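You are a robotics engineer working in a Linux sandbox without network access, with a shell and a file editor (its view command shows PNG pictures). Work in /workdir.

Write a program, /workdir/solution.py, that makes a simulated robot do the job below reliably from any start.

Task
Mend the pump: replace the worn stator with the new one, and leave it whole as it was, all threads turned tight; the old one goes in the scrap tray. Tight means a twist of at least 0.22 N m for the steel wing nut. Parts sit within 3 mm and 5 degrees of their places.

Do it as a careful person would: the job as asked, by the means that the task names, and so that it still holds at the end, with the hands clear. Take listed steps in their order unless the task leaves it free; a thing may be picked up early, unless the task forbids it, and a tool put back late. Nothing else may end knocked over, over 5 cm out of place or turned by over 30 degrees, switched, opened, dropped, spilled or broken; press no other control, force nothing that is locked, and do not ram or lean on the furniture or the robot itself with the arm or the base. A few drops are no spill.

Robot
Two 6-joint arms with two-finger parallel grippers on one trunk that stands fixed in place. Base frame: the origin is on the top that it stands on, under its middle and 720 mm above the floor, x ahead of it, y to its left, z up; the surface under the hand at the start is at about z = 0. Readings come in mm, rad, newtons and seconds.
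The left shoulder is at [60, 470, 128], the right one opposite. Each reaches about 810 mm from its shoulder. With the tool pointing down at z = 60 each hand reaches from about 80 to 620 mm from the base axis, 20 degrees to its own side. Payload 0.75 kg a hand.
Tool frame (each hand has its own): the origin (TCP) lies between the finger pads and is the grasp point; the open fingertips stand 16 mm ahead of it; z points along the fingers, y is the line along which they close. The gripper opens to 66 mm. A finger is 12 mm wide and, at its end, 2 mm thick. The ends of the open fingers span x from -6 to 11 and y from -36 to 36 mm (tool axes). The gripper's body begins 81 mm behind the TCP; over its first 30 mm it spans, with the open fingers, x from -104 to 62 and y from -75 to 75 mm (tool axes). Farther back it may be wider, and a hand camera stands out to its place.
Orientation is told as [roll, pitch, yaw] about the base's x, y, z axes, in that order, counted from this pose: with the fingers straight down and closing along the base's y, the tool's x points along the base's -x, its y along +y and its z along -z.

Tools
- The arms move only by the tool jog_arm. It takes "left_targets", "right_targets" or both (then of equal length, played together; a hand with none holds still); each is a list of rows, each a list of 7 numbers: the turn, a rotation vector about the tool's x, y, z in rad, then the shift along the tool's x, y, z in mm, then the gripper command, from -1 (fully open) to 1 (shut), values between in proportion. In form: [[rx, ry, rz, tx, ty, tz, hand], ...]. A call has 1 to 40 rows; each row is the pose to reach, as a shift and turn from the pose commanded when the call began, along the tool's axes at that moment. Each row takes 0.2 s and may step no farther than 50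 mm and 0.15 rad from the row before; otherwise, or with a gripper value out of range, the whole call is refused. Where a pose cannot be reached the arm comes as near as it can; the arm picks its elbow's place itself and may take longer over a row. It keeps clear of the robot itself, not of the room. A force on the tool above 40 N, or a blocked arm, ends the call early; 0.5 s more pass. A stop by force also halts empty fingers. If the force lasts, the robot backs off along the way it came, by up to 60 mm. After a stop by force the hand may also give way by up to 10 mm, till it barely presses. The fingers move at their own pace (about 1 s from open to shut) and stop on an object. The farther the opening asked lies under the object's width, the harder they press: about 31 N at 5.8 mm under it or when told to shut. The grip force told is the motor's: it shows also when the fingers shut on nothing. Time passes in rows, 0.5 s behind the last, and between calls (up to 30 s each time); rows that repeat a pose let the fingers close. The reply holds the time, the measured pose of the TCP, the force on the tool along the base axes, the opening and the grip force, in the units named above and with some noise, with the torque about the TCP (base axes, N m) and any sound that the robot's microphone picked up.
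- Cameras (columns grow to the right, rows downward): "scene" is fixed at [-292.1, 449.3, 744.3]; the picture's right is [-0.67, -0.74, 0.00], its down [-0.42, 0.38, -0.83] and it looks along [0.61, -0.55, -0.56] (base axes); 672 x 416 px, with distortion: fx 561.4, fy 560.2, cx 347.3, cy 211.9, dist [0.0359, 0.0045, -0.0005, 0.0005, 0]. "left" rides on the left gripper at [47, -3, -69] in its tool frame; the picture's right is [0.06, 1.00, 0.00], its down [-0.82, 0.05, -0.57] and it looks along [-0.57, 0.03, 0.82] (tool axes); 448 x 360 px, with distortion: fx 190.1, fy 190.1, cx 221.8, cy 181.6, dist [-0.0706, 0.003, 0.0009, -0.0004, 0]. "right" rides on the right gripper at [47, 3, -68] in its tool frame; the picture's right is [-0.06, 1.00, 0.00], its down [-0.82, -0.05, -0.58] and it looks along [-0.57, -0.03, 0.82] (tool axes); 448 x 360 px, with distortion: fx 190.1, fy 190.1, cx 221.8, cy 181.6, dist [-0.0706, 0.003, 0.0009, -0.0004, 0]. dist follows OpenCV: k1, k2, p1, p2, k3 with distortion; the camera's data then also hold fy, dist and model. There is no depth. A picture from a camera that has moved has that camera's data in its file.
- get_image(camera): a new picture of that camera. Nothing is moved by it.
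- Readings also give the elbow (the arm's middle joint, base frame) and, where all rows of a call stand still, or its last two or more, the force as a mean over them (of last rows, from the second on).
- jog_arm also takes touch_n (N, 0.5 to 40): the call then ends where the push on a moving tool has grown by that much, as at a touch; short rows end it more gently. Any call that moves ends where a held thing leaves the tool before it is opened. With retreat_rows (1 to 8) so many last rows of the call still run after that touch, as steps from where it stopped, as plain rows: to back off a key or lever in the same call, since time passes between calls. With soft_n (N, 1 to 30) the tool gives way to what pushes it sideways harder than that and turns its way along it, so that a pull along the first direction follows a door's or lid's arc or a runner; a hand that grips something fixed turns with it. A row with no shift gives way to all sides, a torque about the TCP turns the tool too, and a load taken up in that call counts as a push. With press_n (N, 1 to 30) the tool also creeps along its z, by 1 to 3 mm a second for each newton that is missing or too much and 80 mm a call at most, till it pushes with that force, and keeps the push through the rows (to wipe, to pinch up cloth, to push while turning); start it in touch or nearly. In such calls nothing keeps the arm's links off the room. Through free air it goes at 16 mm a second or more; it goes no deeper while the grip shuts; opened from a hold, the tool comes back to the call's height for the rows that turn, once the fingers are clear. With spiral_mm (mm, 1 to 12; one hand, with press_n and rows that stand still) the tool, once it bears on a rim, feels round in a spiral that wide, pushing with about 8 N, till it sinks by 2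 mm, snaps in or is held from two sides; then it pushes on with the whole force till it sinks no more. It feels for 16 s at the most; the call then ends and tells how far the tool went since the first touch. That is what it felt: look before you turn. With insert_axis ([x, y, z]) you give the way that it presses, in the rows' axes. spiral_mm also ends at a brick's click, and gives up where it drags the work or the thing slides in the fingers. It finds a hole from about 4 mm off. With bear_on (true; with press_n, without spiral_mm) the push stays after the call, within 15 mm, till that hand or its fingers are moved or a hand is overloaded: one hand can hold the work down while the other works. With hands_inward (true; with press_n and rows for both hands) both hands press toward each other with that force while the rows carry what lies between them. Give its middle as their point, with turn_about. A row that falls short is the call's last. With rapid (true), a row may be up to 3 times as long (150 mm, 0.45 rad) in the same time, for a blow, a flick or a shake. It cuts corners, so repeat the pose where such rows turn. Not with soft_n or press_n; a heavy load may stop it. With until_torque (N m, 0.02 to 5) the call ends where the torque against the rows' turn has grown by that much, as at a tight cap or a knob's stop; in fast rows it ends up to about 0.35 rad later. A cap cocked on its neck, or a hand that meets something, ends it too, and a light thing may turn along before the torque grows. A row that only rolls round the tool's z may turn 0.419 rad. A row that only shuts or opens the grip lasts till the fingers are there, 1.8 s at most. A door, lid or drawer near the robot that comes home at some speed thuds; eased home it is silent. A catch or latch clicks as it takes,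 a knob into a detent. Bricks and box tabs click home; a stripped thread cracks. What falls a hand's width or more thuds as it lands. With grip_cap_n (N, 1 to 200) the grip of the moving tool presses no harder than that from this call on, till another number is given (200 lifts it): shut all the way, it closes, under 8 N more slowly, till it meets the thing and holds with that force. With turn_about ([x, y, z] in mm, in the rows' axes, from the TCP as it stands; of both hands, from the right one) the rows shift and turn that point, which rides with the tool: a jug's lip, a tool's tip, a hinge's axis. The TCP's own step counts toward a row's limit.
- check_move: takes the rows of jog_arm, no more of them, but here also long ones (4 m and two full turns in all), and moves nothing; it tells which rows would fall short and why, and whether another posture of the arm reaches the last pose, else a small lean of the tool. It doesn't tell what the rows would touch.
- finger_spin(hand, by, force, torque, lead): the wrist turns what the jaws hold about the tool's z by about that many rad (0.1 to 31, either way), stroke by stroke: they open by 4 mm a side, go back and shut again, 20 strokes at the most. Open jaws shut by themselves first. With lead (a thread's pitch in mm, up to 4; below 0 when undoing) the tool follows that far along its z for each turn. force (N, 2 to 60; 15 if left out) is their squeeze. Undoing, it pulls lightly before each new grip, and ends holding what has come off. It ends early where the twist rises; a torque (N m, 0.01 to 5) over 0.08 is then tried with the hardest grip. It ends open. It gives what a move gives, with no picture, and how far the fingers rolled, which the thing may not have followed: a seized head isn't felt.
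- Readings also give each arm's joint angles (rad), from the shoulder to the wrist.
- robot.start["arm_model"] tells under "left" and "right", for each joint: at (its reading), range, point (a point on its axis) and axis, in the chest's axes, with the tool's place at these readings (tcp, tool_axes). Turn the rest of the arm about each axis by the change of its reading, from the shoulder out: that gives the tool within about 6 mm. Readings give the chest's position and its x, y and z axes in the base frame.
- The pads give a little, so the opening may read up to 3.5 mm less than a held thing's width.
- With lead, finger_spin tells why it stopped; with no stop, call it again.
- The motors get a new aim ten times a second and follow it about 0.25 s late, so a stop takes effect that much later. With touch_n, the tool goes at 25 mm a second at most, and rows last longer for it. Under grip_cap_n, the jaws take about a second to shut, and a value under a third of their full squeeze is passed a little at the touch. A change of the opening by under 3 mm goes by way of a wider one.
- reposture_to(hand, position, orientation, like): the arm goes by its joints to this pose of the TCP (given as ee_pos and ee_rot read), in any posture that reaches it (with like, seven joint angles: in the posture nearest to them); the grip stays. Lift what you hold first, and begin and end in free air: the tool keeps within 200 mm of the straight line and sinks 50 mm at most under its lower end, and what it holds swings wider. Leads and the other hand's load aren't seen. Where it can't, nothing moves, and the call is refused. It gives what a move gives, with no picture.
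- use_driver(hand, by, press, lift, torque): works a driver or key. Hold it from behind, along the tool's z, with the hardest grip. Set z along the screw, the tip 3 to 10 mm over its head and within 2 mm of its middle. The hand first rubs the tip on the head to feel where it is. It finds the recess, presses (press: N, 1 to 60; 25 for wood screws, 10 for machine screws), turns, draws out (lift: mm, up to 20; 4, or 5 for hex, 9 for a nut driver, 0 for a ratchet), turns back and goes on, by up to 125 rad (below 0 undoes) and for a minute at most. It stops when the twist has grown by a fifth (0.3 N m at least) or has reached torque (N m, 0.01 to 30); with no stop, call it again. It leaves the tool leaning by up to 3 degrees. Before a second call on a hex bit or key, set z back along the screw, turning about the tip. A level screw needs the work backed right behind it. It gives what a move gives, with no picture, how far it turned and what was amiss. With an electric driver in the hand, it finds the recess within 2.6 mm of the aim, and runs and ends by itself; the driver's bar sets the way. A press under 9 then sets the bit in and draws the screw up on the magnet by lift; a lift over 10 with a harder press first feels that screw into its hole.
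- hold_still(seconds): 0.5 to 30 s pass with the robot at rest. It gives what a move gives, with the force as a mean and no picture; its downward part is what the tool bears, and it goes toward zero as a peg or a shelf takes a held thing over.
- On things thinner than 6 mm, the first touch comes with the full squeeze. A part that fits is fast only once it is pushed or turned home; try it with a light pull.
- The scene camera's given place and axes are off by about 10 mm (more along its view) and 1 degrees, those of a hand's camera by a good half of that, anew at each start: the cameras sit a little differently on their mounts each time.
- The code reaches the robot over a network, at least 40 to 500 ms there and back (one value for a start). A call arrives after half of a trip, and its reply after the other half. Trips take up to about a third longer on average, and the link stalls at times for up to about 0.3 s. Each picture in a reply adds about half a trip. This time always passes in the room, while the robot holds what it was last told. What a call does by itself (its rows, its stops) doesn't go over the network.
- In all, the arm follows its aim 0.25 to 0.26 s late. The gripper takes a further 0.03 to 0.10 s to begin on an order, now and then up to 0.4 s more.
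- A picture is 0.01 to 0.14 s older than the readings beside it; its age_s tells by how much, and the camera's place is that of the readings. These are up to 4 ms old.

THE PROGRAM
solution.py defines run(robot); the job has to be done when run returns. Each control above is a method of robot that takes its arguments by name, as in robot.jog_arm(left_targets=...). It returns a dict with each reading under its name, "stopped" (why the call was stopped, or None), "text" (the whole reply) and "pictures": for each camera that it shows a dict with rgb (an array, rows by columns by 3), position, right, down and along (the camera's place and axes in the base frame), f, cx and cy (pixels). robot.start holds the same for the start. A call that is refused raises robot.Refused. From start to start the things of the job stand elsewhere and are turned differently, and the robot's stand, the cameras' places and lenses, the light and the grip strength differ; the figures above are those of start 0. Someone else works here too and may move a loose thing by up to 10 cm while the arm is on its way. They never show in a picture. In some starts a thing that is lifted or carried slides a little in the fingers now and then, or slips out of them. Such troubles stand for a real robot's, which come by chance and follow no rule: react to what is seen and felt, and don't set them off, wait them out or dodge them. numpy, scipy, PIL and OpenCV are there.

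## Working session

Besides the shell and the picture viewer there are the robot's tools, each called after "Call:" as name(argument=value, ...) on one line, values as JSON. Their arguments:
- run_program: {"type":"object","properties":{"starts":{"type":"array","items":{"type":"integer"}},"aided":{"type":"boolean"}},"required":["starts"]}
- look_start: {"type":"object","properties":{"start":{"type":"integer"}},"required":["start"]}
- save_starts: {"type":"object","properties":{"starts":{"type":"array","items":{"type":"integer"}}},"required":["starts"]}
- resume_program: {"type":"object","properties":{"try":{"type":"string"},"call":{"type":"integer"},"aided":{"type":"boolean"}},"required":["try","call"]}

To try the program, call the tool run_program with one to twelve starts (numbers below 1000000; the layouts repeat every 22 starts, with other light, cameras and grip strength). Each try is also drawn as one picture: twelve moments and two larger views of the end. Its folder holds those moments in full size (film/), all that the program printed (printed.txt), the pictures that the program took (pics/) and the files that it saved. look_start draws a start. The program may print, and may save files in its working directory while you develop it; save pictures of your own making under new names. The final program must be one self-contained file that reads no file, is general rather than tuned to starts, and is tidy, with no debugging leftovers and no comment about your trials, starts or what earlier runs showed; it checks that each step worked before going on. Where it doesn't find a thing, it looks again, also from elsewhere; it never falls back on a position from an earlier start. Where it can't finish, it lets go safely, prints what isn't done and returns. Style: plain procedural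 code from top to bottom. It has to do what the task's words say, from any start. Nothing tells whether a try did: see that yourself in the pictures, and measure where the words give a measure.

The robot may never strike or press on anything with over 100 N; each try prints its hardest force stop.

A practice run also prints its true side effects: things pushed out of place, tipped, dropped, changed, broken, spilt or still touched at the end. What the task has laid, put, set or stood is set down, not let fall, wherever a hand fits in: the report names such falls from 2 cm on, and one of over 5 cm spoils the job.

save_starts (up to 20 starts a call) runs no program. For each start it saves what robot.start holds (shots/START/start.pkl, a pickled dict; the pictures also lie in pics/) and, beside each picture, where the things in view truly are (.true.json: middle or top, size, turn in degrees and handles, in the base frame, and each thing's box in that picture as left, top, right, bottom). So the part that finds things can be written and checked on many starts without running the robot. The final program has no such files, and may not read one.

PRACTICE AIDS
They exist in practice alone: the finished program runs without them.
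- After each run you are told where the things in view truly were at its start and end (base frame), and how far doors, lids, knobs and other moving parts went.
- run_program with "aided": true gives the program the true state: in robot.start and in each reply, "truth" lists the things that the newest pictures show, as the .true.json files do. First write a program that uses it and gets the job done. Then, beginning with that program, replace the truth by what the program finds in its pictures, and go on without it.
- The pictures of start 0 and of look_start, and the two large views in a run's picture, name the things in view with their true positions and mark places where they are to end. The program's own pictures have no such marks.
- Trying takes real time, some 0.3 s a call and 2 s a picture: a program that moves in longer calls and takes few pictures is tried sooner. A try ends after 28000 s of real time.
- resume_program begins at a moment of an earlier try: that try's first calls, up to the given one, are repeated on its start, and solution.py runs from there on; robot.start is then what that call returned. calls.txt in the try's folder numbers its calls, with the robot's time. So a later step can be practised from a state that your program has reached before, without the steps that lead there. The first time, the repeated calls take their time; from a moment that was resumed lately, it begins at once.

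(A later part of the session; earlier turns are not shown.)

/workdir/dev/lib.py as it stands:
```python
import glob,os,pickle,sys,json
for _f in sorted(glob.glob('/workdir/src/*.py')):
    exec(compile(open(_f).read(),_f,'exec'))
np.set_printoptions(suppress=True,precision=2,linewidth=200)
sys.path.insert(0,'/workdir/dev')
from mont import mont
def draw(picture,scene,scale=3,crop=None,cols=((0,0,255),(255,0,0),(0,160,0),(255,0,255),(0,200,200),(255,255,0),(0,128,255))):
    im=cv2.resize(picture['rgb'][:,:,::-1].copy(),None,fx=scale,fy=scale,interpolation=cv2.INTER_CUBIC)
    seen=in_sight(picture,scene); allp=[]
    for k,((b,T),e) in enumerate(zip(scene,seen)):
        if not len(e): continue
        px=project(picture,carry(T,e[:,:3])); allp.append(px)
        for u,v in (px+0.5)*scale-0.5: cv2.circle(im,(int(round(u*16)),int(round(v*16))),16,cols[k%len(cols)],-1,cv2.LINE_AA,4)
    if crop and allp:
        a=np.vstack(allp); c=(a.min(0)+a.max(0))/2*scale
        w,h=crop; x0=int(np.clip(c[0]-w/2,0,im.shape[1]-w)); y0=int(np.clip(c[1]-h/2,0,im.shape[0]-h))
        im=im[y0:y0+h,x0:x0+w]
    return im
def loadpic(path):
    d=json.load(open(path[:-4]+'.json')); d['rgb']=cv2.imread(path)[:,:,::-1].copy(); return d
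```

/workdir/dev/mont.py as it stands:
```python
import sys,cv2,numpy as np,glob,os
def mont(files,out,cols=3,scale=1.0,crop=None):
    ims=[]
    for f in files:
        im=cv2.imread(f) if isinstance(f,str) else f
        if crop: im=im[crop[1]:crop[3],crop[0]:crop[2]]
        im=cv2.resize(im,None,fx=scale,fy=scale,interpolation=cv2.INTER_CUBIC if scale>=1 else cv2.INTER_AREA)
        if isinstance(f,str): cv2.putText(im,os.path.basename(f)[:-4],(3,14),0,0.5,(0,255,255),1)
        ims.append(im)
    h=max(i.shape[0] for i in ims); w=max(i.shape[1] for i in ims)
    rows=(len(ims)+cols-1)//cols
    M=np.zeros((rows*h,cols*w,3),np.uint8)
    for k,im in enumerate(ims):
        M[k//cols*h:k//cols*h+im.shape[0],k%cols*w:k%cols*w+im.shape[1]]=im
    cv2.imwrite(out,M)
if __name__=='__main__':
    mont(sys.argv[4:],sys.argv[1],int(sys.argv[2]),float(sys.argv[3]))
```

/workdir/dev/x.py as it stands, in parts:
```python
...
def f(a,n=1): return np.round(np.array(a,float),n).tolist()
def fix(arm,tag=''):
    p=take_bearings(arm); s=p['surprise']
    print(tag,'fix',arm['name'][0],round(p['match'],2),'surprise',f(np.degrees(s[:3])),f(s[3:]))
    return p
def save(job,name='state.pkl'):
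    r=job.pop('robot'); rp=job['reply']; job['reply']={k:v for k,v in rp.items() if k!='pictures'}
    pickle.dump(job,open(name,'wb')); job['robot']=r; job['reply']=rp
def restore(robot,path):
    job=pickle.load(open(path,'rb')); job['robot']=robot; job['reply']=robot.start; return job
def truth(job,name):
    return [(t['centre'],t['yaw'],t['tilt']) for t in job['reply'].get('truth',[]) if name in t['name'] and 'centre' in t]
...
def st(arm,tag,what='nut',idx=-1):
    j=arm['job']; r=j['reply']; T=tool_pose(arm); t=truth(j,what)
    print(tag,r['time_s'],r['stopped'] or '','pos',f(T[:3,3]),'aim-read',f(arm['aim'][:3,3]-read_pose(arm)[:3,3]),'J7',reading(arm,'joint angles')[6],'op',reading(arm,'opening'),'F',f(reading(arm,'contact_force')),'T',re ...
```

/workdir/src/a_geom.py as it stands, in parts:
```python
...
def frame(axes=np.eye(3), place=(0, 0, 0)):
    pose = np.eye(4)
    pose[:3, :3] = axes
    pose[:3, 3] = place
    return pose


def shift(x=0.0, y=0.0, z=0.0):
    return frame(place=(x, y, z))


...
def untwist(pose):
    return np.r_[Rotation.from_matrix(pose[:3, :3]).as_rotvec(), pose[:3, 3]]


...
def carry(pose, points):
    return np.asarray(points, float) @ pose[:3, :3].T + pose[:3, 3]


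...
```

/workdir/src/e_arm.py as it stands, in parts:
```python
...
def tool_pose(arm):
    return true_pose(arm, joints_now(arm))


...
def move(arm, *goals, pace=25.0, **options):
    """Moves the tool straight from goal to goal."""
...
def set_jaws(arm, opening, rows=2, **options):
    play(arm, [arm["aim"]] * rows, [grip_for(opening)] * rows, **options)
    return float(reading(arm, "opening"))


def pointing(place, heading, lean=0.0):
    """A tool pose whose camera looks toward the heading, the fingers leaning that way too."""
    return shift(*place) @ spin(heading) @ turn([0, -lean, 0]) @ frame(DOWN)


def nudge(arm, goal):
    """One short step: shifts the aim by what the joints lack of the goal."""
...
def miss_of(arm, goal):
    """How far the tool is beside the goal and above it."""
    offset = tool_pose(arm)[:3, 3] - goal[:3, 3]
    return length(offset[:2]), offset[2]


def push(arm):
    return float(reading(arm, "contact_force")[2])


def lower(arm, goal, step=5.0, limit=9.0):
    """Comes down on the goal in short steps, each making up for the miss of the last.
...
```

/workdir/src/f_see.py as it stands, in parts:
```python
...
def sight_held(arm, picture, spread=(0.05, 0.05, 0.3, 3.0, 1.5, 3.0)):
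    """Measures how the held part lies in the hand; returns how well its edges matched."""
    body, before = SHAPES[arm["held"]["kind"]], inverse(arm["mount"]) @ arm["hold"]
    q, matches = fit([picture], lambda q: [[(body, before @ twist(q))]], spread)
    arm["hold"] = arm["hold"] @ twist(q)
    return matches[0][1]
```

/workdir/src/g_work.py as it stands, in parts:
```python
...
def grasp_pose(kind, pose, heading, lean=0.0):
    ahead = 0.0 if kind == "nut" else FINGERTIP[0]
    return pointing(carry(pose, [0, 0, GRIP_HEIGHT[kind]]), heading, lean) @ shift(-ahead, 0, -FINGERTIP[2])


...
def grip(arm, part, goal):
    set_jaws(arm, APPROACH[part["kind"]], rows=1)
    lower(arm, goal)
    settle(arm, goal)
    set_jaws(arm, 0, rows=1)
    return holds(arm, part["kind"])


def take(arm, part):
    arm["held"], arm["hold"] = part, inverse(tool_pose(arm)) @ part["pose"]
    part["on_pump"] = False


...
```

Call:
run_program(starts=[0,2], aided=true)

```text
start 0: the program ran to its end; ended at 258 s after 111 calls; force stops 0; side effects: none; picture: runs/016_start0/film.png
truly, at the start (base frame, mm): new stator middle [370.0, 200.0, 36.0], turned -101.0 degrees; pump seal ring middle [277.0, 0.0, 122.0], turned -90.0 degrees; pump outlet flange middle [277.0, 0.0, 153.0], turned -90.0 degrees; steel wing nut middle [277.0, 62.0, 151.0], turned -90.0 degrees; steel wing nut middle [277.0, -62.0, 151.0], turned -90.0 degrees; worn stator middle [277.0, 0.0, 80.0], turned -90.0 degrees; scrap tray top [219.0, -249.0, 4.0], turned -120.0 degrees; scrap tray middle [219.0, -249.0, 20.0], turned -120.0 degrees; mould yoke middle [325.0, 369.0, 9.0], turned -90.0 degrees
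truly, at the end (base frame, mm): new stator middle [370.0, 200.0, 36.0], turned -101.0 degrees; pump seal ring middle [277.0, 0.0, 122.0], turned -90.0 degrees; pump outlet flange middle [277.0, 0.0, 154.0], turned -90.0 degrees; steel wing nut middle [149.0, 100.0, 12.0], turned -113.0 degrees; steel wing nut middle [149.0, -101.0, 12.0], turned -113.0 degrees; worn stator middle [277.0, 0.0, 80.0], turned -90.0 degrees; scrap tray top [219.0, -249.0, 4.0], turned -120.0 degrees; scrap tray middle [219.0, -249.0, 20.0], turned -120.0 degrees; mould yoke middle [325.0, 369.0, 9.0], turned -90.0 degrees; mould yoke middle [325.0, 425.0, 9.0], turned -90.0 degrees; pump leaflet middle [537.0, -417.0, 133.0], turned -88.0 degrees
4, -0.3, 0.1] J7 2.189 op 13.8 F [0.1, 0.0, 0.6] T -0.05 ([149.0, -101.0, 12.0], -113.0, 0)
stroke4 180.0  pos [278.1, 62.7, 163.5] aim-read [-0.8, -1.3, 0.9] J7 2.182 op 13.9 F [0.1, 0.9, -0.9] T -0.06 ([149.0, -101.0, 12.0], -113.0, 0)
stroke5 185.9  pos [277.6, 61.7, 164.8] aim-read [-0.4, -0.4, 1.1] J7 2.185 op 13.8 F [1.7, -1.0, 0.0] T -0.07 ([149.0, -101.0, 12.0], -113.0, 0)
stroke6 191.8  pos [277.9, 62.2, 165.3] aim-read [-0.7, -1.0, 2.0] J7 2.189 op 13.8 F [0.4, 0.3, -1.2] T -0.07 ([149.0, -101.0, 12.0], -113.0, 0)
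stroke7 197.7  pos [277.3, 61.4, 167.6] aim-read [-0.1, -0.3, 1.0] J7 2.185 op 13.8 F [1.7, -1.3, 2.8] T -0.05 ([149.0, -101.0, 12.0], -113.0, 0)
stroke8 204.0  pos [278.0, 62.3, 168.5] aim-read [-0.9, -1.1, 0.7] J7 2.889 op 13.8 F [-1.1, 1.7, 0.0] T -0.07 ([149.0, -101.0, 12.0], -113.0, 0)
  pull 205.3  pos [278.0, 62.0, 168.8] aim-read [-1.1, -1.6, 14.3] J7 2.892 op 13.8 F [1.2, -0.6, -16.9] T -0.03 ([149.0, -101.0, 12.0], -113.0, 0)
stroke9 212.7  pos [278.0, 62.4, 167.3] aim-read [-0.9, -1.2, 2.3] J7 2.885 op 13.8 F [-0.9, 0.6, -0.5] T -0.1 ([149.0, -101.0, 12.0], -113.0, 0)
  pull 213.9  pos [277.9, 62.2, 167.7] aim-read [-1.0, -1.9, 15.8] J7 2.892 op 13.8 F [2.2, -2.2, -14.5] T -0.1 ([149.0, -101.0, 12.0], -113.0, 0)
stroke10 221.2  pos [278.0, 61.7, 169.4] aim-read [-0.9, -0.6, 1.6] J7 2.89 op 13.8 F [1.8, -1.1, 0.7] T -0.05 ([149.0, -101.0, 12.0], -113.0, 0)
  pull 222.5  pos [278.1, 61.8, 170.5] aim-read [-1.3, -1.5, 14.2] J7 2.894 op 13.8 F [0.5, 0.0, -16.4] T -0.05 ([149.0, -101.0, 12.0], -113.0, 0)
stroke11 229.9  pos [277.9, 62.9, 169.7] aim-read [-0.8, -1.8, 1.3] J7 2.887 op 13.9 F [-1.6, 2.6, 4.6] T -0.04 ([149.0, -101.0, 12.0], -113.0, 0)
  pull 231.2  pos [277.9, 62.5, 179.5] aim-read [-1.1, -2.2, 5.6] J7 2.892 op 13.9 F [-1.5, 1.8, -1.3] T -0.01 ([149.0, -101.0, 12.0], -113.0, 0)
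True
    hold 0.75 [0.6, -0.1, 22.6] [0.8, -0.9, -112.3]
 fix l 0.76 surprise [-0.0, 0.1, 0.0] [0.6, -0.6, 0.5]
    hold 0.77 [0.5, -0.1, 22.8] [0.6, -0.7, -112.4]
 fix l 0.72 surprise [-0.1, 0.1, -0.2] [-1.0, -1.3, 1.6]
    hold 0.69 [0.7, -0.2, 22.6] [0.2, -0.7, -112.2]
 fix l 0.0 surprise [0.0, 0.0, 0.0] [-0.0, 0.0, 0.0]
left above 1.7800010757803797 19.8
down 250.7  pos [150.7, 98.4, 18.4] aim-read [-6.9, 3.8, -14.4] J7 -0.253 op 13.8 F [-0.5, 4.5, 19.8] T -0.04 ([149.0, -101.0, 12.0], -113.0, 0)
[150.6, 98.9, -4.2]
 fix l 0.0 surprise [0.0, 0.0, 0.0] [-0.0, 0.0, 0.0]
[([149.0, 100.0, 12.0], -113.0, 0), ([149.0, -101.0, 12.0], -113.0, 0)]

start 2: the program ran to its end; ended at 222 s after 89 calls; force stops 0; side effects: none; picture: runs/016_start2/film.png
truly, at the start (base frame, mm): new stator middle [167.0, 153.0, 36.0], turned -101.0 degrees; pump outlet flange middle [277.0, -50.0, 153.0], turned -90.0 degrees; steel wing nut middle [277.0, 12.0, 151.0], turned -90.0 degrees; steel wing nut middle [277.0, -112.0, 151.0], turned -90.0 degrees; worn stator middle [277.0, -50.0, 80.0], turned -90.0 degrees; scrap tray top [315.0, -291.0, 4.0], turned -54.0 degrees; mould partition middle [328.0, 479.0, 29.0], turned -90.0 degrees; mould partition middle [328.0, 437.0, 29.0], turned -90.0 degrees; mould partition middle [328.0, 521.0, 29.0], turned -90.0 degrees; mould partition middle [242.0, 479.0, 29.0], turned -90.0 degrees; mould partition middle [242.0, 437.0, 29.0], turned -90.0 degrees; mould partition middle [242.0, 521.0, 29.0], turned -90.0 degrees; mould partition middle [328.0, 563.0, 29.0], turned -90.0 degrees; mould partition middle [242.0, 563.0, 29.0], turned -90.0 degrees; mould yoke middle [325.0, 375.0, 9.0], turned -90.0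 degrees; scrap tray middle [315.0, -291.0, 20.0], turned -54.0 degrees
truly, at the end (base frame, mm): new stator middle [167.0, 153.0, 36.0], turned -101.0 degrees; pump seal ring middle [277.0, -50.0, 122.0], turned -90.0 degrees; pump outlet flange middle [277.0, -50.0, 154.0], turned -90.0 degrees; steel wing nut middle [277.0, 12.0, 157.0], turned 133.0 degrees; steel wing nut middle [277.0, -112.0, 158.0], turned 18.0 degrees; worn stator middle [277.0, -50.0, 80.0], turned -90.0 degrees; scrap tray top [315.0, -291.0, 4.0], turned -54.0 degrees; mould yoke middle [325.0, 319.0, 9.0], turned -90.0 degrees; mould partition middle [242.0, 437.0, 29.0], turned -90.0 degrees; scrap tray middle [315.0, -291.0, 20.0], turned -54.0 degrees; mould yoke middle [325.0, 375.0, 9.0], turned -90.0 degrees; mould partition middle [328.0, 437.0, 29.0], turned -90.0 degrees; mould partition middle [242.0, 479.0, 29.0], turned -90.0 degrees; mould partition middle [242.0, 521.0, 29.0], turned -90.0 degrees; mould partition middle [242.0, 563.0, 29.0], turned -90.0 degrees; pump leaflet middle [583.0, -421.0, 133.0], turned -93.0 degrees
 18.0, 0)]
mount 0.9850885305080899
 fix l 0.7 surprise [0.3, 0.2, -0.4] [1.0, -0.3, 1.5]
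 fix l 0.68 surprise [0.1, 0.1, 0.1] [-0.3, 0.5, -0.9]
 fix l 0.67 surprise [-0.2, -0.1, -0.0] [-0.2, 0.0, 1.4]
grip True (1.0758416658947625, np.float64(0.19871374297818534))
gripped 134.1  pos [277.1, 13.1, 162.2] aim-read [-0.5, 2.0, 15.6] J7 -0.44 op 14.8 F [1.2, -4.3, -0.2] T 0.05 ([277.0, -112.0, 158.0], 18.0, 0)
stroke0 142.6  pos [276.7, 11.4, 164.0] aim-read [0.1, 3.7, 14.2] J7 2.189 op 14.1 F [1.5, -4.8, -2.0] T -0.12 ([277.0, -112.0, 158.0], 18.0, 0)
stroke1 148.6  pos [276.7, 11.1, 165.2] aim-read [0.1, 4.0, 13.2] J7 2.189 op 14.1 F [2.6, -5.8, 0.7] T -0.06 ([277.0, -112.0, 158.0], 18.0, 0)
stroke2 154.9  pos [277.0, 11.5, 165.5] aim-read [-0.2, 3.5, 12.9] J7 2.187 op 14.1 F [1.6, -5.8, -0.4] T -0.07 ([277.0, -112.0, 158.0], 18.0, 0)
stroke3 161.0  pos [277.0, 11.6, 165.3] aim-read [-0.2, 3.5, 13.2] J7 2.192 op 14.1 F [1.7, -4.5, -2.3] T -0.05 ([277.0, -112.0, 158.0], 18.0, 0)
stroke4 167.0  pos [276.7, 11.0, 165.7] aim-read [0.1, 4.1, 13.3] J7 2.187 op 14.1 F [2.0, -7.1, -0.9] T -0.1 ([277.0, -112.0, 158.0], 18.0, 0)
stroke5 173.3  pos [276.5, 10.9, 167.3] aim-read [0.3, 4.2, 12.3] J7 2.19 op 14.1 F [1.7, -4.8, 0.7] T -0.07 ([277.0, -112.0, 158.0], 18.0, 0)
stroke6 179.1  pos [276.5, 10.5, 168.5] aim-read [0.4, 4.6, 11.1] J7 2.187 op 14.1 F [3.1, -5.4, 1.0] T -0.09 ([277.0, -112.0, 158.0], 18.0, 0)
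stroke7 185.5  pos [276.8, 11.2, 168.6] aim-read [0.1, 3.9, 10.9] J7 2.185 op 14.1 F [2.0, -6.8, 0.0] T -0.07 ([277.0, -112.0, 158.0], 18.0, 0)
stroke8 192.1  pos [277.4, 11.3, 169.0] aim-read [-0.6, 3.9, 10.6] J7 2.889 op 14.1 F [2.4, -3.9, 1.0] T -0.02 ([277.0, -112.0, 158.0], 18.0, 0)
  pull 193.3  pos [277.3, 12.1, 171.1] aim-read [-0.5, 3.6, 22.6] J7 2.897 op 14.1 F [1.6, -4.7, -16.8] T -0.07 ([277.0, -112.0, 158.0], 18.0, 0)
True
    hold 0.21 [-0.1, -0.0, 21.7] [0.1, -0.1, -115.1]
 fix l 0.8 surprise [0.1, -0.0, -0.1] [0.0, -0.6, 0.0]
    hold 0.18 [-0.3, 0.1, 21.6] [-0.1, -0.0, -116.8]
 fix l 0.76 surprise [-0.2, 0.1, -0.0] [1.4, -0.6, 0.9]
    hold 0.0 [-0.3, 0.1, 21.6] [-0.1, -0.0, -116.8]
 fix l 0.0 surprise [0.0, 0.0, 0.0] [0.0, 0.0, 0.0]
left above 2.7975829549423175 9.3
down 211.7  pos [147.9, 50.0, 18.4] aim-read [-2.3, 5.0, -7.7] J7 -0.197 op 0.1 F [-1.0, 2.0, 9.3] T 0.06 ([277.0, -112.0, 158.0], 18.0, 0)
[148.0, 49.8, -3.2]
 fix l 0.0 surprise [0.0, 0.0, 0.0] [0.0, 0.0, 0.0]
[([277.0, 12.0, 157.0], 133.0, 0), ([277.0, -112.0, 158.0], 18.0, 0)]
```

```bash
cd /workdir; cut -c1-190 runs/016_start0/printed.txt; 
```

```text
mount 0.7475953849190533
 fix r 0.85 surprise [-1.4, 1.4, -2.8] [4.2, -6.5, 3.5]
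 fix r 0.79 surprise [0.2, 0.1, 0.1] [-0.6, -0.2, 0.4]
 fix r 0.79 surprise [-0.1, 0.1, 0.1] [-0.6, 0.4, -0.0]
grip True (0.6722046266445065, np.float64(-1.3567313257398723))
gripped 27.9  pos [277.0, -62.7, 160.6] aim-read [-0.1, -1.1, 9.1] J7 -0.515 op 14.9 F [1.6, 3.5, -0.3] T 0.06 ([277.0, -62.0, 151.0], -90.0, 0)
stroke0 35.4  pos [278.0, -63.0, 162.5] aim-read [-1.3, -0.9, 8.5] J7 -2.189 op 13.9 F [1.8, 3.6, -0.7] T -0.04 ([277.0, -62.0, 152.0], 160.0, 0)
stroke1 41.4  pos [276.9, -63.0, 164.6] aim-read [-0.2, -0.9, 7.3] J7 -2.187 op 13.7 F [1.8, 2.1, -0.3] T -0.05 ([277.0, -62.0, 153.0], -19.0, 0)
stroke2 47.2  pos [277.2, -62.9, 166.4] aim-read [-0.5, -1.0, 5.6] J7 -2.19 op 13.8 F [2.3, 3.6, 0.2] T -0.06 ([277.0, -62.0, 154.0], 161.0, 0)
stroke3 53.0  pos [276.6, -63.1, 167.0] aim-read [0.1, -0.8, 4.8] J7 -2.185 op 13.8 F [0.5, 1.8, -2.5] T -0.05 ([277.0, -62.0, 154.0], -19.0, 0)
stroke4 58.6  pos [277.0, -63.2, 167.9] aim-read [-0.3, -0.7, 3.7] J7 -2.189 op 13.8 F [1.5, 1.2, 0.3] T -0.06 ([277.0, -62.0, 155.0], 161.0, 0)
stroke5 64.5  pos [276.4, -63.0, 168.7] aim-read [0.3, -0.9, 2.8] J7 -2.185 op 13.7 F [0.9, 0.6, 0.7] T -0.07 ([277.0, -62.0, 155.0], -18.0, 0)
stroke6 70.4  pos [276.1, -63.1, 168.3] aim-read [0.6, -0.8, 3.1] J7 -2.192 op 13.8 F [-0.1, 0.1, -1.7] T -0.08 ([277.0, -62.0, 156.0], 162.0, 0)
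stroke7 76.3  pos [276.8, -63.1, 169.0] aim-read [-0.1, -0.8, 2.3] J7 -2.19 op 13.7 F [0.1, 1.1, 0.5] T -0.04 ([277.0, -62.0, 157.0], -18.0, 0)
stroke8 82.2  pos [276.8, -63.2, 169.4] aim-read [-0.1, -0.7, 1.7] J7 -2.183 op 13.7 F [0.4, 2.2, 2.0] T -0.05 ([277.0, -62.0, 157.0], 161.0, 0)
stroke9 88.2  pos [276.7, -63.5, 169.7] aim-read [0.2, -0.5, 1.4] J7 -2.889 op 13.7 F [0.7, 1.3, 1.2] T -0.04 ([277.0, -62.0, 158.0], 23.0, 0)
  pull 89.4  pos [276.7, -63.4, 169.9] aim-read [-0.2, -1.1, 15.1] J7 -2.896 op 13.7 F [3.1, 6.0, -18.5] T -0.06 ([277.0, -62.0, 158.0], 23.0, 0)
stroke10 97.0  pos [276.8, -63.3, 169.6] aim-read [0.1, -0.7, 1.5] J7 -2.883 op 13.7 F [0.0, 1.2, 3.7] T -0.02 ([277.0, -62.0, 159.0], -158.0, 0)
  pull 98.2  pos [276.7, -63.3, 169.9] aim-read [-0.2, -1.2, 15.2] J7 -2.887 op 13.7 F [2.2, 4.6, -16.3] T -0.04 ([277.0, -62.0, 159.0], -157.0, 0)
stroke11 105.4  pos [276.8, -63.0, 170.0] aim-read [0.1, -1.0, 1.5] J7 -2.89 op 13.7 F [0.3, 1.8, 0.9] T -0.06 ([277.0, -62.0, 159.0], 23.0, 1)
  pull 106.6  pos [275.5, -65.5, 177.0] aim-read [0.9, 1.0, 8.5] J7 -2.897 op 13.7 F [0.4, -0.4, -1.3] T -0.02 ([275.0, -65.0, 166.0], 23.0, 1)
True
    hold 0.87 [-0.6, -0.0, 22.7] [0.3, 0.3, -113.4]
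 fix r 0.83 surprise [-0.1, 0.0, 0.0] [0.3, -0.1, 0.4]
    hold 0.91 [-0.5, -0.1, 22.4] [0.1, 0.0, -113.2]
 fix r 0.9 surprise [0.2, 0.2, 0.1] [0.9, 0.7, 1.2]
    hold 0.8 [-0.6, -0.0, 22.6] [0.2, 0.4, -113.3]
 fix r 0.0 surprise [0.0, 0.0, 0.0] [0.0, -0.0, 0.0]
left above 6.763634396130584 14.2
down 120.5  pos [150.1, -101.0, 23.4] aim-read [-4.8, -2.1, -9.8] J7 -0.251 op 13.7 F [0.3, -4.4, 14.2] T -0.02 ([149.0, -101.0, 12.0], -113.0, 0)
[150.2, -100.4, 0.8]
 fix r 0.0 surprise [0.0, 0.0, 0.0] [0.0, -0.0, 0.0]
[([277.0, 62.0, 151.0], -90.0, 0), ([149.0, -101.0, 12.0], -113.0, 0)]
mount 0.92744229027076
 fix l 0.78 surprise [-2.9, 1.3, 0.8] [-3.8, -2.1, 6.7]
 fix l 0.75 surprise [0.1, 0.1, -0.0] [-1.1, -0.2, -0.5]
 fix l 0.74 surprise [-0.1, -0.1, -0.0] [-0.5, 0.5, -0.0]
grip True (0.8114928823110612, np.float64(0.3009321377149661))
gripped 149.2  pos [277.6, 61.4, 162.3] aim-read [-0.8, 0.1, -3.9] J7 -0.504 op 14.9 F [0.5, 1.3, 3.5] T -0.01 ([149.0, -101.0, 12.0], -113.0, 0)
stroke0 156.8  pos [278.5, 62.8, 160.1] aim-read [-1.2, -1.1, -1.1] J7 2.19 op 14.1 F [0.1, 0.8, 4.8] T -0.07 ([149.0, -101.0, 12.0], -113.0, 0)
stroke1 162.5  pos [277.6, 61.7, 160.7] aim-read [-0.3, -0.1, -0.3] J7 2.185 op 13.8 F [2.4, -1.6, -0.6] T -0.07 ([149.0, -101.0, 12.0], -113.0, 0)
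stroke2 168.4  pos [277.9, 62.4, 161.4] aim-read [-0.6, -0.8, 0.4] J7 2.187 op 13.8 F [1.0, 1.2, -0.3] T -0.05 ([149.0, -101.0, 12.0], -113.0, 0)
stroke3 174.3  pos [277.7, 61.8, 163.0] aim-read [-0.4, -0.3, 0.1] J7 2.189 op 13.8 F [0.1, 0.0, 0.6] T -0.05 ([149.0, -101.0, 12.0], -113.0, 0)
stroke4 180.0  pos [278.1, 62.7, 163.5] aim-read [-0.8, -1.3, 0.9] J7 2.182 op 13.9 F [0.1, 0.9, -0.9] T -0.06 ([149.0, -101.0, 12.0], -113.0, 0)
stroke5 185.9  pos [277.6, 61.7, 164.8] aim-read [-0.4, -0.4, 1.1] J7 2.185 op 13.8 F [1.7, -1.0, 0.0] T -0.07 ([149.0, -101.0, 12.0], -113.0, 0)
stroke6 191.8  pos [277.9, 62.2, 165.3] aim-read [-0.7, -1.0, 2.0] J7 2.189 op 13.8 F [0.4, 0.3, -1.2] T -0.07 ([149.0, -101.0, 12.0], -113.0, 0)
stroke7 197.7  pos [277.3, 61.4, 167.6] aim-read [-0.1, -0.3, 1.0] J7 2.185 op 13.8 F [1.7, -1.3, 2.8] T -0.05 ([149.0, -101.0, 12.0], -113.0, 0)
stroke8 204.0  pos [278.0, 62.3, 168.5] aim-read [-0.9, -1.1, 0.7] J7 2.889 op 13.8 F [-1.1, 1.7, 0.0] T -0.07 ([149.0, -101.0, 12.0], -113.0, 0)
  pull 205.3  pos [278.0, 62.0, 168.8] aim-read [-1.1, -1.6, 14.3] J7 2.892 op 13.8 F [1.2, -0.6, -16.9] T -0.03 ([149.0, -101.0, 12.0], -113.0, 0)
stroke9 212.7  pos [278.0, 62.4, 167.3] aim-read [-0.9, -1.2, 2.3] J7 2.885 op 13.8 F [-0.9, 0.6, -0.5] T -0.1 ([149.0, -101.0, 12.0], -113.0, 0)
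  pull 213.9  pos [277.9, 62.2, 167.7] aim-read [-1.0, -1.9, 15.8] J7 2.892 op 13.8 F [2.2, -2.2, -14.5] T -0.1 ([149.0, -101.0, 12.0], -113.0, 0)
stroke10 221.2  pos [278.0, 61.7, 169.4] aim-read [-0.9, -0.6, 1.6] J7 2.89 op 13.8 F [1.8, -1.1, 0.7] T -0.05 ([149.0, -101.0, 12.0], -113.0, 0)
  pull 222.5  pos [278.1, 61.8, 170.5] aim-read [-1.3, -1.5, 14.2] J7 2.894 op 13.8 F [0.5, 0.0, -16.4] T -0.05 ([149.0, -101.0, 12.0], -113.0, 0)
stroke11 229.9  pos [277.9, 62.9, 169.7] aim-read [-0.8, -1.8, 1.3] J7 2.887 op 13.9 F [-1.6, 2.6, 4.6] T -0.04 ([149.0, -101.0, 12.0], -113.0, 0)
  pull 231.2  pos [277.9, 62.5, 179.5] aim-read [-1.1, -2.2, 5.6] J7 2.892 op 13.9 F [-1.5, 1.8, -1.3] T -0.01 ([149.0, -101.0, 12.0], -113.0, 0)
True
    hold 0.75 [0.6, -0.1, 22.6] [0.8, -0.9, -112.3]
 fix l 0.76 surprise [-0.0, 0.1, 0.0] [0.6, -0.6, 0.5]
    hold 0.77 [0.5, -0.1, 22.8] [0.6, -0.7, -112.4]
 fix l 0.72 surprise [-0.1, 0.1, -0.2] [-1.0, -1.3, 1.6]
    hold 0.69 [0.7, -0.2, 22.6] [0.2, -0.7, -112.2]
 fix l 0.0 surprise [0.0, 0.0, 0.0] [-0.0, 0.0, 0.0]
left above 1.7800010757803797 19.8
down 250.7  pos [150.7, 98.4, 18.4] aim-read [-6.9, 3.8, -14.4] J7 -0.253 op 13.8 F [-0.5, 4.5, 19.8] T -0.04 ([149.0, -101.0, 12.0], -113.0, 0)
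[150.6, 98.9, -4.2]
 fix l 0.0 surprise [0.0, 0.0, 0.0] [-0.0, 0.0, 0.0]
[([149.0, 100.0, 12.0], -113.0, 0), ([149.0, -101.0, 12.0], -113.0, 0)]
```

```bash
cd /workdir && cut -c1-190 runs/016_start2/printed.txt | head -32; python3 dev/mont.py /tmp/m.png 4 0.9 $(ls runs/016_start0/pics/*right.png | tail -n +2 | sed -n '1,2p;5p;7p;9p;11p;12p'; ls runs/016_start2/pics/*left.png | sed -n '2,6p')
```

```text
mount 0.9861162266695969
 fix r 0.86 surprise [-1.8, -1.4, 1.5] [1.8, 1.9, -0.7]
 fix r 0.8 surprise [0.1, 0.0, 0.1] [0.4, -0.8, 1.0]
 fix r 0.8 surprise [-0.0, 0.1, -0.1] [0.1, -0.1, -0.4]
grip True (0.47568505378120207, np.float64(-1.275948049381327))
gripped 24.8  pos [276.5, -112.0, 160.7] aim-read [1.7, -1.9, -3.3] J7 -0.531 op 14.8 F [-1.1, 0.2, 5.5] T 0.04 ([277.0, -112.0, 151.0], -90.0, 0)
stroke0 32.5  pos [276.3, -111.9, 159.8] aim-read [2.2, -2.0, -1.0] J7 -2.19 op 13.7 F [-0.8, 2.7, -0.2] T -0.07 ([277.0, -112.0, 152.0], 161.0, 0)
stroke1 38.3  pos [275.9, -111.9, 160.2] aim-read [2.6, -2.0, -0.1] J7 -2.187 op 13.7 F [-1.5, 1.7, 1.0] T -0.04 ([277.0, -112.0, 153.0], -18.0, 0)
stroke2 44.4  pos [276.6, -111.7, 161.0] aim-read [2.0, -2.3, 0.5] J7 -2.185 op 13.6 F [-1.9, 1.9, 0.2] T -0.06 ([277.0, -112.0, 154.0], 161.0, 0)
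stroke3 50.1  pos [277.2, -111.9, 162.1] aim-read [1.5, -2.1, 0.8] J7 -2.185 op 13.6 F [0.9, 3.3, -0.5] T -0.04 ([277.0, -112.0, 154.0], -18.0, 0)
stroke4 56.0  pos [277.2, -111.9, 163.0] aim-read [1.6, -2.1, 1.3] J7 -2.187 op 13.6 F [-0.2, 3.4, 0.1] T -0.05 ([277.0, -112.0, 155.0], 162.0, 0)
stroke5 62.0  pos [278.0, -111.8, 164.6] aim-read [0.8, -2.3, 1.0] J7 -2.185 op 13.6 F [-0.4, 3.6, 0.7] T -0.04 ([277.0, -112.0, 155.0], -19.0, 0)
stroke6 68.1  pos [277.3, -112.0, 166.0] aim-read [1.6, -2.1, 1.0] J7 -2.19 op 13.6 F [-0.2, 2.6, -0.1] T -0.05 ([277.0, -112.0, 156.0], 162.0, 0)
stroke7 74.0  pos [275.6, -112.0, 166.6] aim-read [3.3, -2.1, 1.4] J7 -2.183 op 13.7 F [-1.1, 0.5, 2.1] T -0.07 ([277.0, -112.0, 157.0], -19.0, 0)
stroke8 79.9  pos [276.9, -111.6, 168.1] aim-read [2.0, -2.5, 0.9] J7 -2.189 op 13.6 F [0.0, 1.9, -0.5] T -0.03 ([277.0, -112.0, 157.0], 162.0, 0)
stroke9 86.1  pos [275.9, -112.4, 168.6] aim-read [3.0, -1.6, 1.0] J7 -2.889 op 13.7 F [-2.9, -0.8, 1.9] T -0.04 ([277.0, -112.0, 158.0], 21.0, 0)
  pull 87.6  pos [275.6, -113.1, 171.0] aim-read [3.9, -1.2, 12.6] J7 -2.896 op 13.7 F [0.5, 4.2, -15.7] T -0.04 ([277.0, -112.0, 158.0], 22.0, 0)
True
    hold 0.4 [0.0, 0.4, 22.2] [0.3, -0.2, -112.5]
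 fix r 0.71 surprise [-0.1, -0.1, -0.0] [0.4, -0.0, 0.9]
    hold 0.0 [0.0, 0.4, 22.2] [0.3, -0.2, -112.5]
 fix r 0.55 surprise [-0.2, 0.3, -0.1] [1.0, -0.9, 1.0]
    hold 0.0 [0.0, 0.4, 22.2] [0.3, -0.2, -112.5]
 fix r 0.84 surprise [0.1, 0.0, -0.2] [0.6, -1.8, 0.1]
left above 3.71001967035118 19.7
down 104.8  pos [150.1, -150.2, 19.9] aim-read [1.4, -0.8, -8.4] J7 -0.25 op 0.0 F [-3.2, -5.3, 19.7] T -0.06 ([277.0, -112.0, 158.0], 18.0, 0)
[149.6, -150.2, -2.3]
 fix r 0.77 surprise [-0.0, -0.1, -0.0] [0.9, 0.2, -0.0]
[([277.0, 12.0, 151.0], -90.0, 0), ([277.0, -112.0, 158.0], 18.0, 0)]
mount 0.9850885305080899
 fix l 0.7 surprise [0.3, 0.2, -0.4] [1.0, -0.3, 1.5]
 fix l 0.68 surprise [0.1, 0.1, 0.1] [-0.3, 0.5, -0.9]
```

View /tmp/m.png

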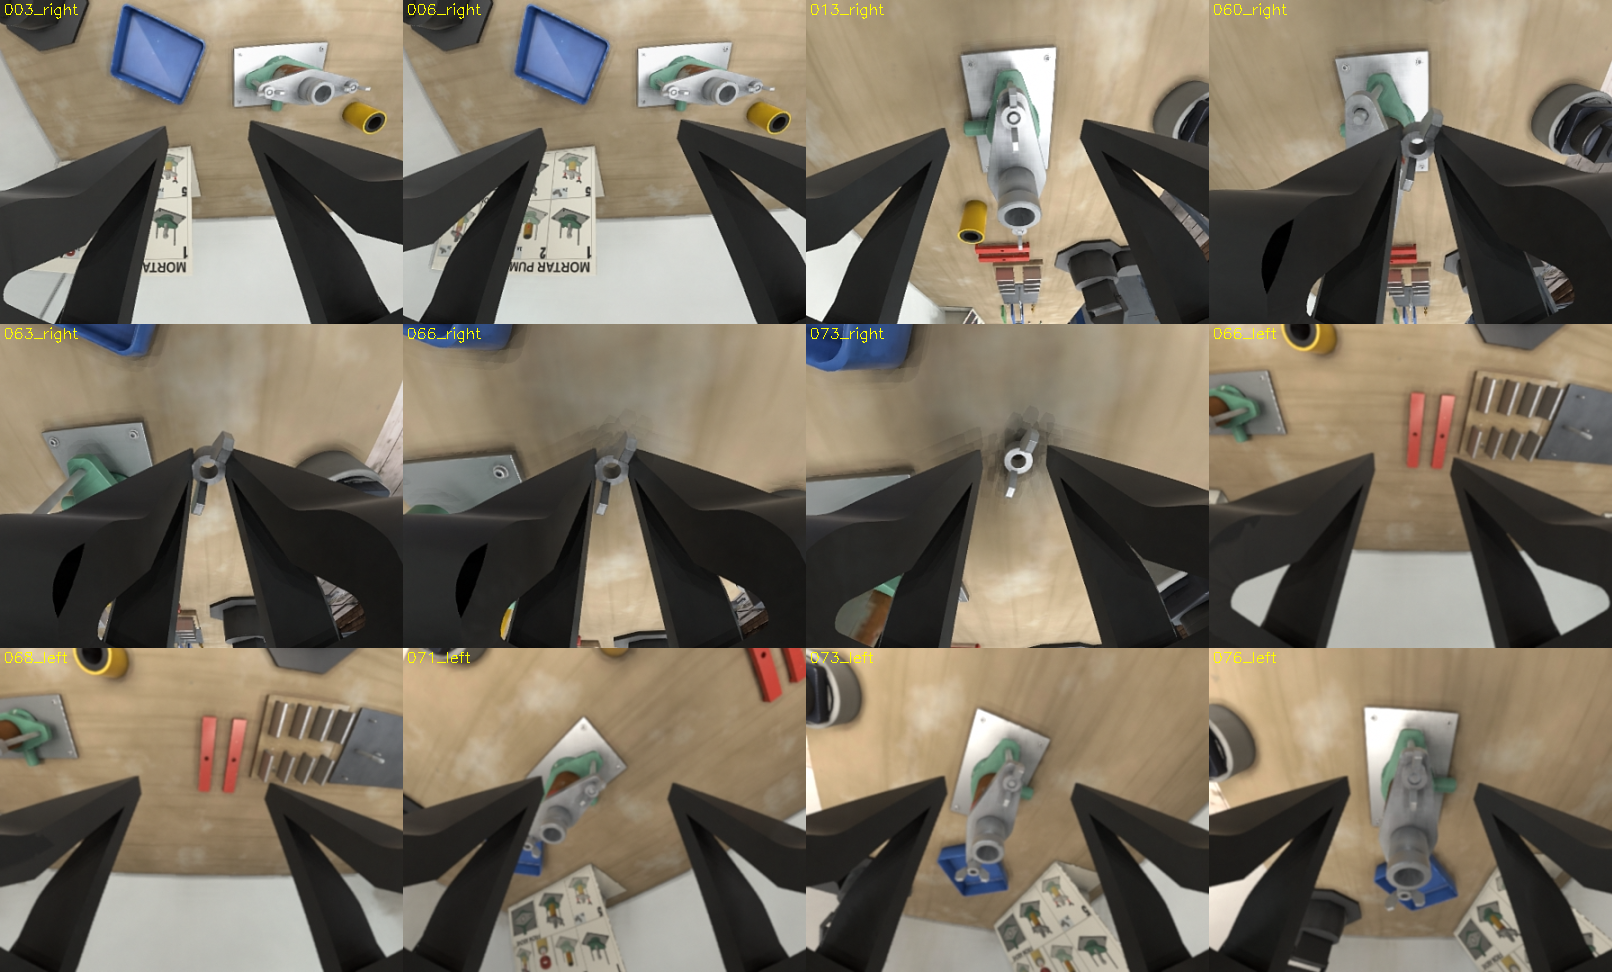

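```bash
cd /workdir
cat >> dev/x.py <<'E'
PL=[]
def look(A,tag=''):
    p=fix(A,tag)
    if A['held'] is not None:
        m=sight_held(A,p); print(tag,'   hold',round(m,2),f(A['hold'][:3,3]),f(np.degrees(untwist(frame(DOWN)@A['hold'])[:3])),'at',f((tool_pose(A)@A['hold'])[:3,3]))
    PL.append(dict(tag=tag,pic={k:v for k,v in p.items() if k not in('tones','grain')},mount=A['mount'],hand=A['name'],truth=A['job']['reply'].get('truth'),hold=A.get('hold') if A['held'] is not None else None,pump=A['job']['pump'],tool=tool_pose(A)))
    return p
def dump(): pickle.dump(PL,open('pl.pkl','wb'))
def at(A,place,h,lean=0):
    T=pointing([0,0,0],h,lean); return shift(*(np.array(place)-carry(T,A['hold'][:3,3])))@T
E
cat > solution.py <<'E'
exec(open('/workdir/dev/x.py').read())
def run(robot):
    job=restore(robot,'/workdir/runs/016_start0/state_nut+.pkl'); P=job['pump'][:3,3]
    L,R=job['arms']['left'],job['arms']['right']; A=R
    def views(tag,z):
        for d,h in (([-5,-20,z],1.2),([-30,-10,z],0.3),([10,-40,z+10],2.0)):
            move(A,pointing(P+d,h)); look(A,tag)
    for name,kind,h,up,spot in (('flange','flange',0.0,162,[150,0,0]),('ring','ring',0.0,160,[415,-90,0]),('old','stator',1.2,160,None)):
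        part=job['parts'][name]
        set_jaws(A,66,rows=1)
        views('before_'+name,{'flange':228,'ring':205,'old':205}[name])
        G=grasp_pose(kind,part['pose'],h)
        move(A,shift(z=35 if kind!='stator' else 50)@G); look(A,'hover_'+name)
        print('grip',grip(A,part,G),miss_of(A,G)); st(A,'gripped',kind if kind!='stator' else 'worn'); take(A,part); look(A,'gripped_'+name)
        z0=part['pose'][2,3]
        for z in np.arange(z0+10,up-8,12):
            nudge(A,at(A,P+[0,0,z],h)); st(A,f' up{z}',kind if kind!='stator' else 'worn')
            if kind=='stator' and z>135: break
        look(A,'lifted_'+name)
        if spot is None: break
        move(A,at(A,P+[0,0,up],h)); look(A,'lifted_'+name)
        spot=np.array(spot,float); h2=np.pi/2 if kind=='ring' else 0
        mid=spot*0.7+P*0.3
        move(A,at(A,mid+[0,0,up-10*(kind=='ring')],h)); look(A,'carry_'+name)
        if kind=='flange':
            move(A,at(A,spot+[-10,0,up],h),at(A,spot+[-10,0,up],np.pi/2)); h2=np.pi/2; spot+=[-15,0,0]
        move(A,at(A,spot+[0,0,100],h2)); look(A,'carry_'+name); move(A,at(A,spot+[0,0,25],h2)); look(A,'carry_'+name)
        print('left above',lower(A,at(A,spot+[0,0,-6],h2),limit=5),push(A)); st(A,'down',kind)
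        part['pose']=tool_pose(A)@A['hold']; print(f(part['pose'][:3,3]))
        set_jaws(A,66,rows=1); A['held']=None
        move(A,shift(z=45)@tool_pose(A)); look(A,'parked_'+name); print(truth(job,kind))
        move(A,shift(z=60)@tool_pose(A)); look(A,'parked_'+name)
        move(A,pointing(tool_pose(A)[:3,3]*[1,1,0]*0.7+0.3*P+[0,-20,215],h2))
        save(job,f'state_{name}.pkl'); dump()
    save(job,f'state_old.pkl'); dump()
E
```

```text
(no output)
```

Call:
resume_program(try="016_start0", call=111, aided=true)

```text
start 0: the program ran to its end; ended at 382 s after 102 calls; force stops 0; side effects: pump stator worn is still touched; picture: runs/017_start0/film.png
truly, at the start (base frame, mm): new stator middle [370.0, 200.0, 36.0], turned -101.0 degrees; pump seal ring middle [277.0, 0.0, 122.0], turned -90.0 degrees; pump outlet flange middle [277.0, 0.0, 153.0], turned -90.0 degrees; steel wing nut middle [277.0, 62.0, 151.0], turned -90.0 degrees; steel wing nut middle [277.0, -62.0, 151.0], turned -90.0 degrees; worn stator middle [277.0, 0.0, 80.0], turned -90.0 degrees; scrap tray top [219.0, -249.0, 4.0], turned -120.0 degrees; scrap tray middle [219.0, -249.0, 20.0], turned -120.0 degrees; mould yoke middle [325.0, 369.0, 9.0], turned -90.0 degrees
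truly, at the end (base frame, mm): new stator middle [370.0, 200.0, 36.0], turned -101.0 degrees; pump seal ring middle [415.0, -91.0, 6.0], turned 0.0 degrees; pump outlet flange middle [136.0, 7.0, 26.0], turned -2.0 degrees; steel wing nut middle [149.0, 99.0, 12.0], turned -113.0 degrees; steel wing nut middle [149.0, -100.0, 12.0], turned -113.0 degrees; worn stator middle [277.0, 1.0, 173.0], turned -91.0 degrees; scrap tray top [219.0, -249.0, 4.0], turned -120.0 degrees; mould yoke middle [325.0, 369.0, 9.0], turned -90.0 degrees; mould partition middle [242.0, 487.0, 29.0], turned -90.0 degrees; mould yoke middle [325.0, 425.0, 9.0], turned -90.0 degrees; scrap tray middle [219.0, -249.0, 20.0], turned -120.0 degrees; mould partition middle [328.0, 487.0, 29.0], turned -90.0 degrees; mould partition middle [242.0, 529.0, 29.0], turned -90.0 degrees; mould partition middle [328.0, 529.0, 29.0], turned -90.0 degrees; mould partition middle [242.0, 571.0, 29.0], turned -90.0 degrees; mould partition middle [328.0, 571.0, 29.0], turned -90.0 degrees
_ring    hold 0.56 [2.8, 0.0, 19.7] [0.4, 0.2, 0.1] at [413.0, -85.8, 103.3]
carry_ring fix r 0.0 surprise [0.0, 0.0, 0.0] [0.0, -0.0, 0.0]
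carry_ring    hold 0.58 [2.8, 0.0, 19.6] [0.4, 0.2, 0.1] at [414.9, -86.4, 30.0]
left above 7.60363696109556 8.5
down 347.7  pos [415.6, -88.4, 21.2] aim-read [-0.8, -1.2, -10.5] J7 -0.789 op 50.8 F [-3.9, -4.9, 8.5] T -0.01 ([416.0, -91.0, 6.0], 1.0, 0)
[415.6, -91.2, 1.6]
parked_ring fix r 0.8 surprise [-0.0, 0.1, 0.1] [-0.1, -0.2, -0.9]
[([415.0, -91.0, 6.0], 0.0, 0)]
parked_ring fix r 0.86 surprise [0.2, 0.1, -0.1] [-0.2, 0.3, -0.8]
before_old fix r 0.86 surprise [-0.1, -0.0, -0.1] [0.2, 0.1, 0.2]
before_old fix r 0.81 surprise [0.1, -0.0, -0.1] [0.1, -0.2, 0.2]
before_old fix r 0.85 surprise [-0.0, -0.0, 0.0] [0.1, 0.2, -0.3]
hover_old fix r 0.84 surprise [0.0, 0.1, 0.0] [0.1, 0.7, 0.0]
grip True (0.9770273166960397, np.float64(0.39123196648976943))
gripped 372.6  pos [277.3, 2.3, 116.9] aim-read [-2.9, -1.3, 9.9] J7 -0.091 op 51.3 F [0.2, 0.9, 0.8] T -0.02 ([276.0, -1.0, 80.0], -90.0, 0)
gripped_old fix r 0.87 surprise [0.1, 0.1, 0.2] [0.1, -0.3, -0.3]
gripped_old    hold 0.77 [3.3, -0.0, 72.3] [-0.0, 0.1, -68.6] at [276.1, -1.2, 44.4]
 up54.0 374.2  pos [277.6, 1.6, 121.9] aim-read [-2.4, 0.1, 14.4] J7 -0.091 op 51.0 F [0.7, 2.1, -4.4] T -0.04 ([277.0, -1.0, 85.0], -90.0, 0)
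 up66.0 375.2  pos [277.3, 1.8, 138.3] aim-read [-1.7, 1.0, 14.4] J7 -0.093 op 51.0 F [0.7, -0.6, -5.7] T -0.03 ([277.0, -1.0, 102.0], -90.0, 0)
 up78.0 376.3  pos [277.1, 2.3, 149.6] aim-read [-0.7, 1.5, 15.2] J7 -0.094 op 51.0 F [0.7, -2.0, -4.3] T -0.04 ([276.0, 0.0, 113.0], -90.0, 0)
 up90.0 377.3  pos [277.5, 3.3, 161.4] aim-read [-0.2, 0.9, 16.2] J7 -0.094 op 51.0 F [0.2, -1.5, -5.2] T 0.03 ([277.0, 1.0, 125.0], -90.0, 0)
 up102.0 378.3  pos [277.2, 2.8, 177.4] aim-read [0.5, 0.8, 13.0] J7 -0.094 op 51.0 F [-0.5, -2.9, -4.7] T 0.02 ([276.0, 0.0, 141.0], -90.0, 1)
 up114.0 379.4  pos [278.0, 3.0, 194.4] aim-read [0.6, 0.7, 4.8] J7 -0.091 op 51.0 F [-2.0, -6.0, -5.0] T 0.03 ([277.0, 0.0, 158.0], -91.0, 1)
 up126.0 380.5  pos [278.2, 3.6, 198.4] aim-read [0.5, 0.1, 4.8] J7 -0.091 op 51.0 F [-2.3, -5.1, -4.9] T 0.0 ([277.0, 0.0, 162.0], -91.0, 0)
 up138.0 381.5  pos [278.3, 4.3, 209.2] aim-read [0.4, -1.1, 5.9] J7 -0.091 op 51.0 F [-1.5, -5.2, -6.0] T 0.01 ([277.0, 1.0, 173.0], -91.0, 0)
lifted_old fix r 0.92 surprise [-0.1, -0.0, -0.1] [-0.0, -0.5, -0.1]
lifted_old    hold 0.71 [3.2, -0.1, 72.4] [-0.0, -0.0, -68.6] at [277.4, 1.1, 136.8]
```

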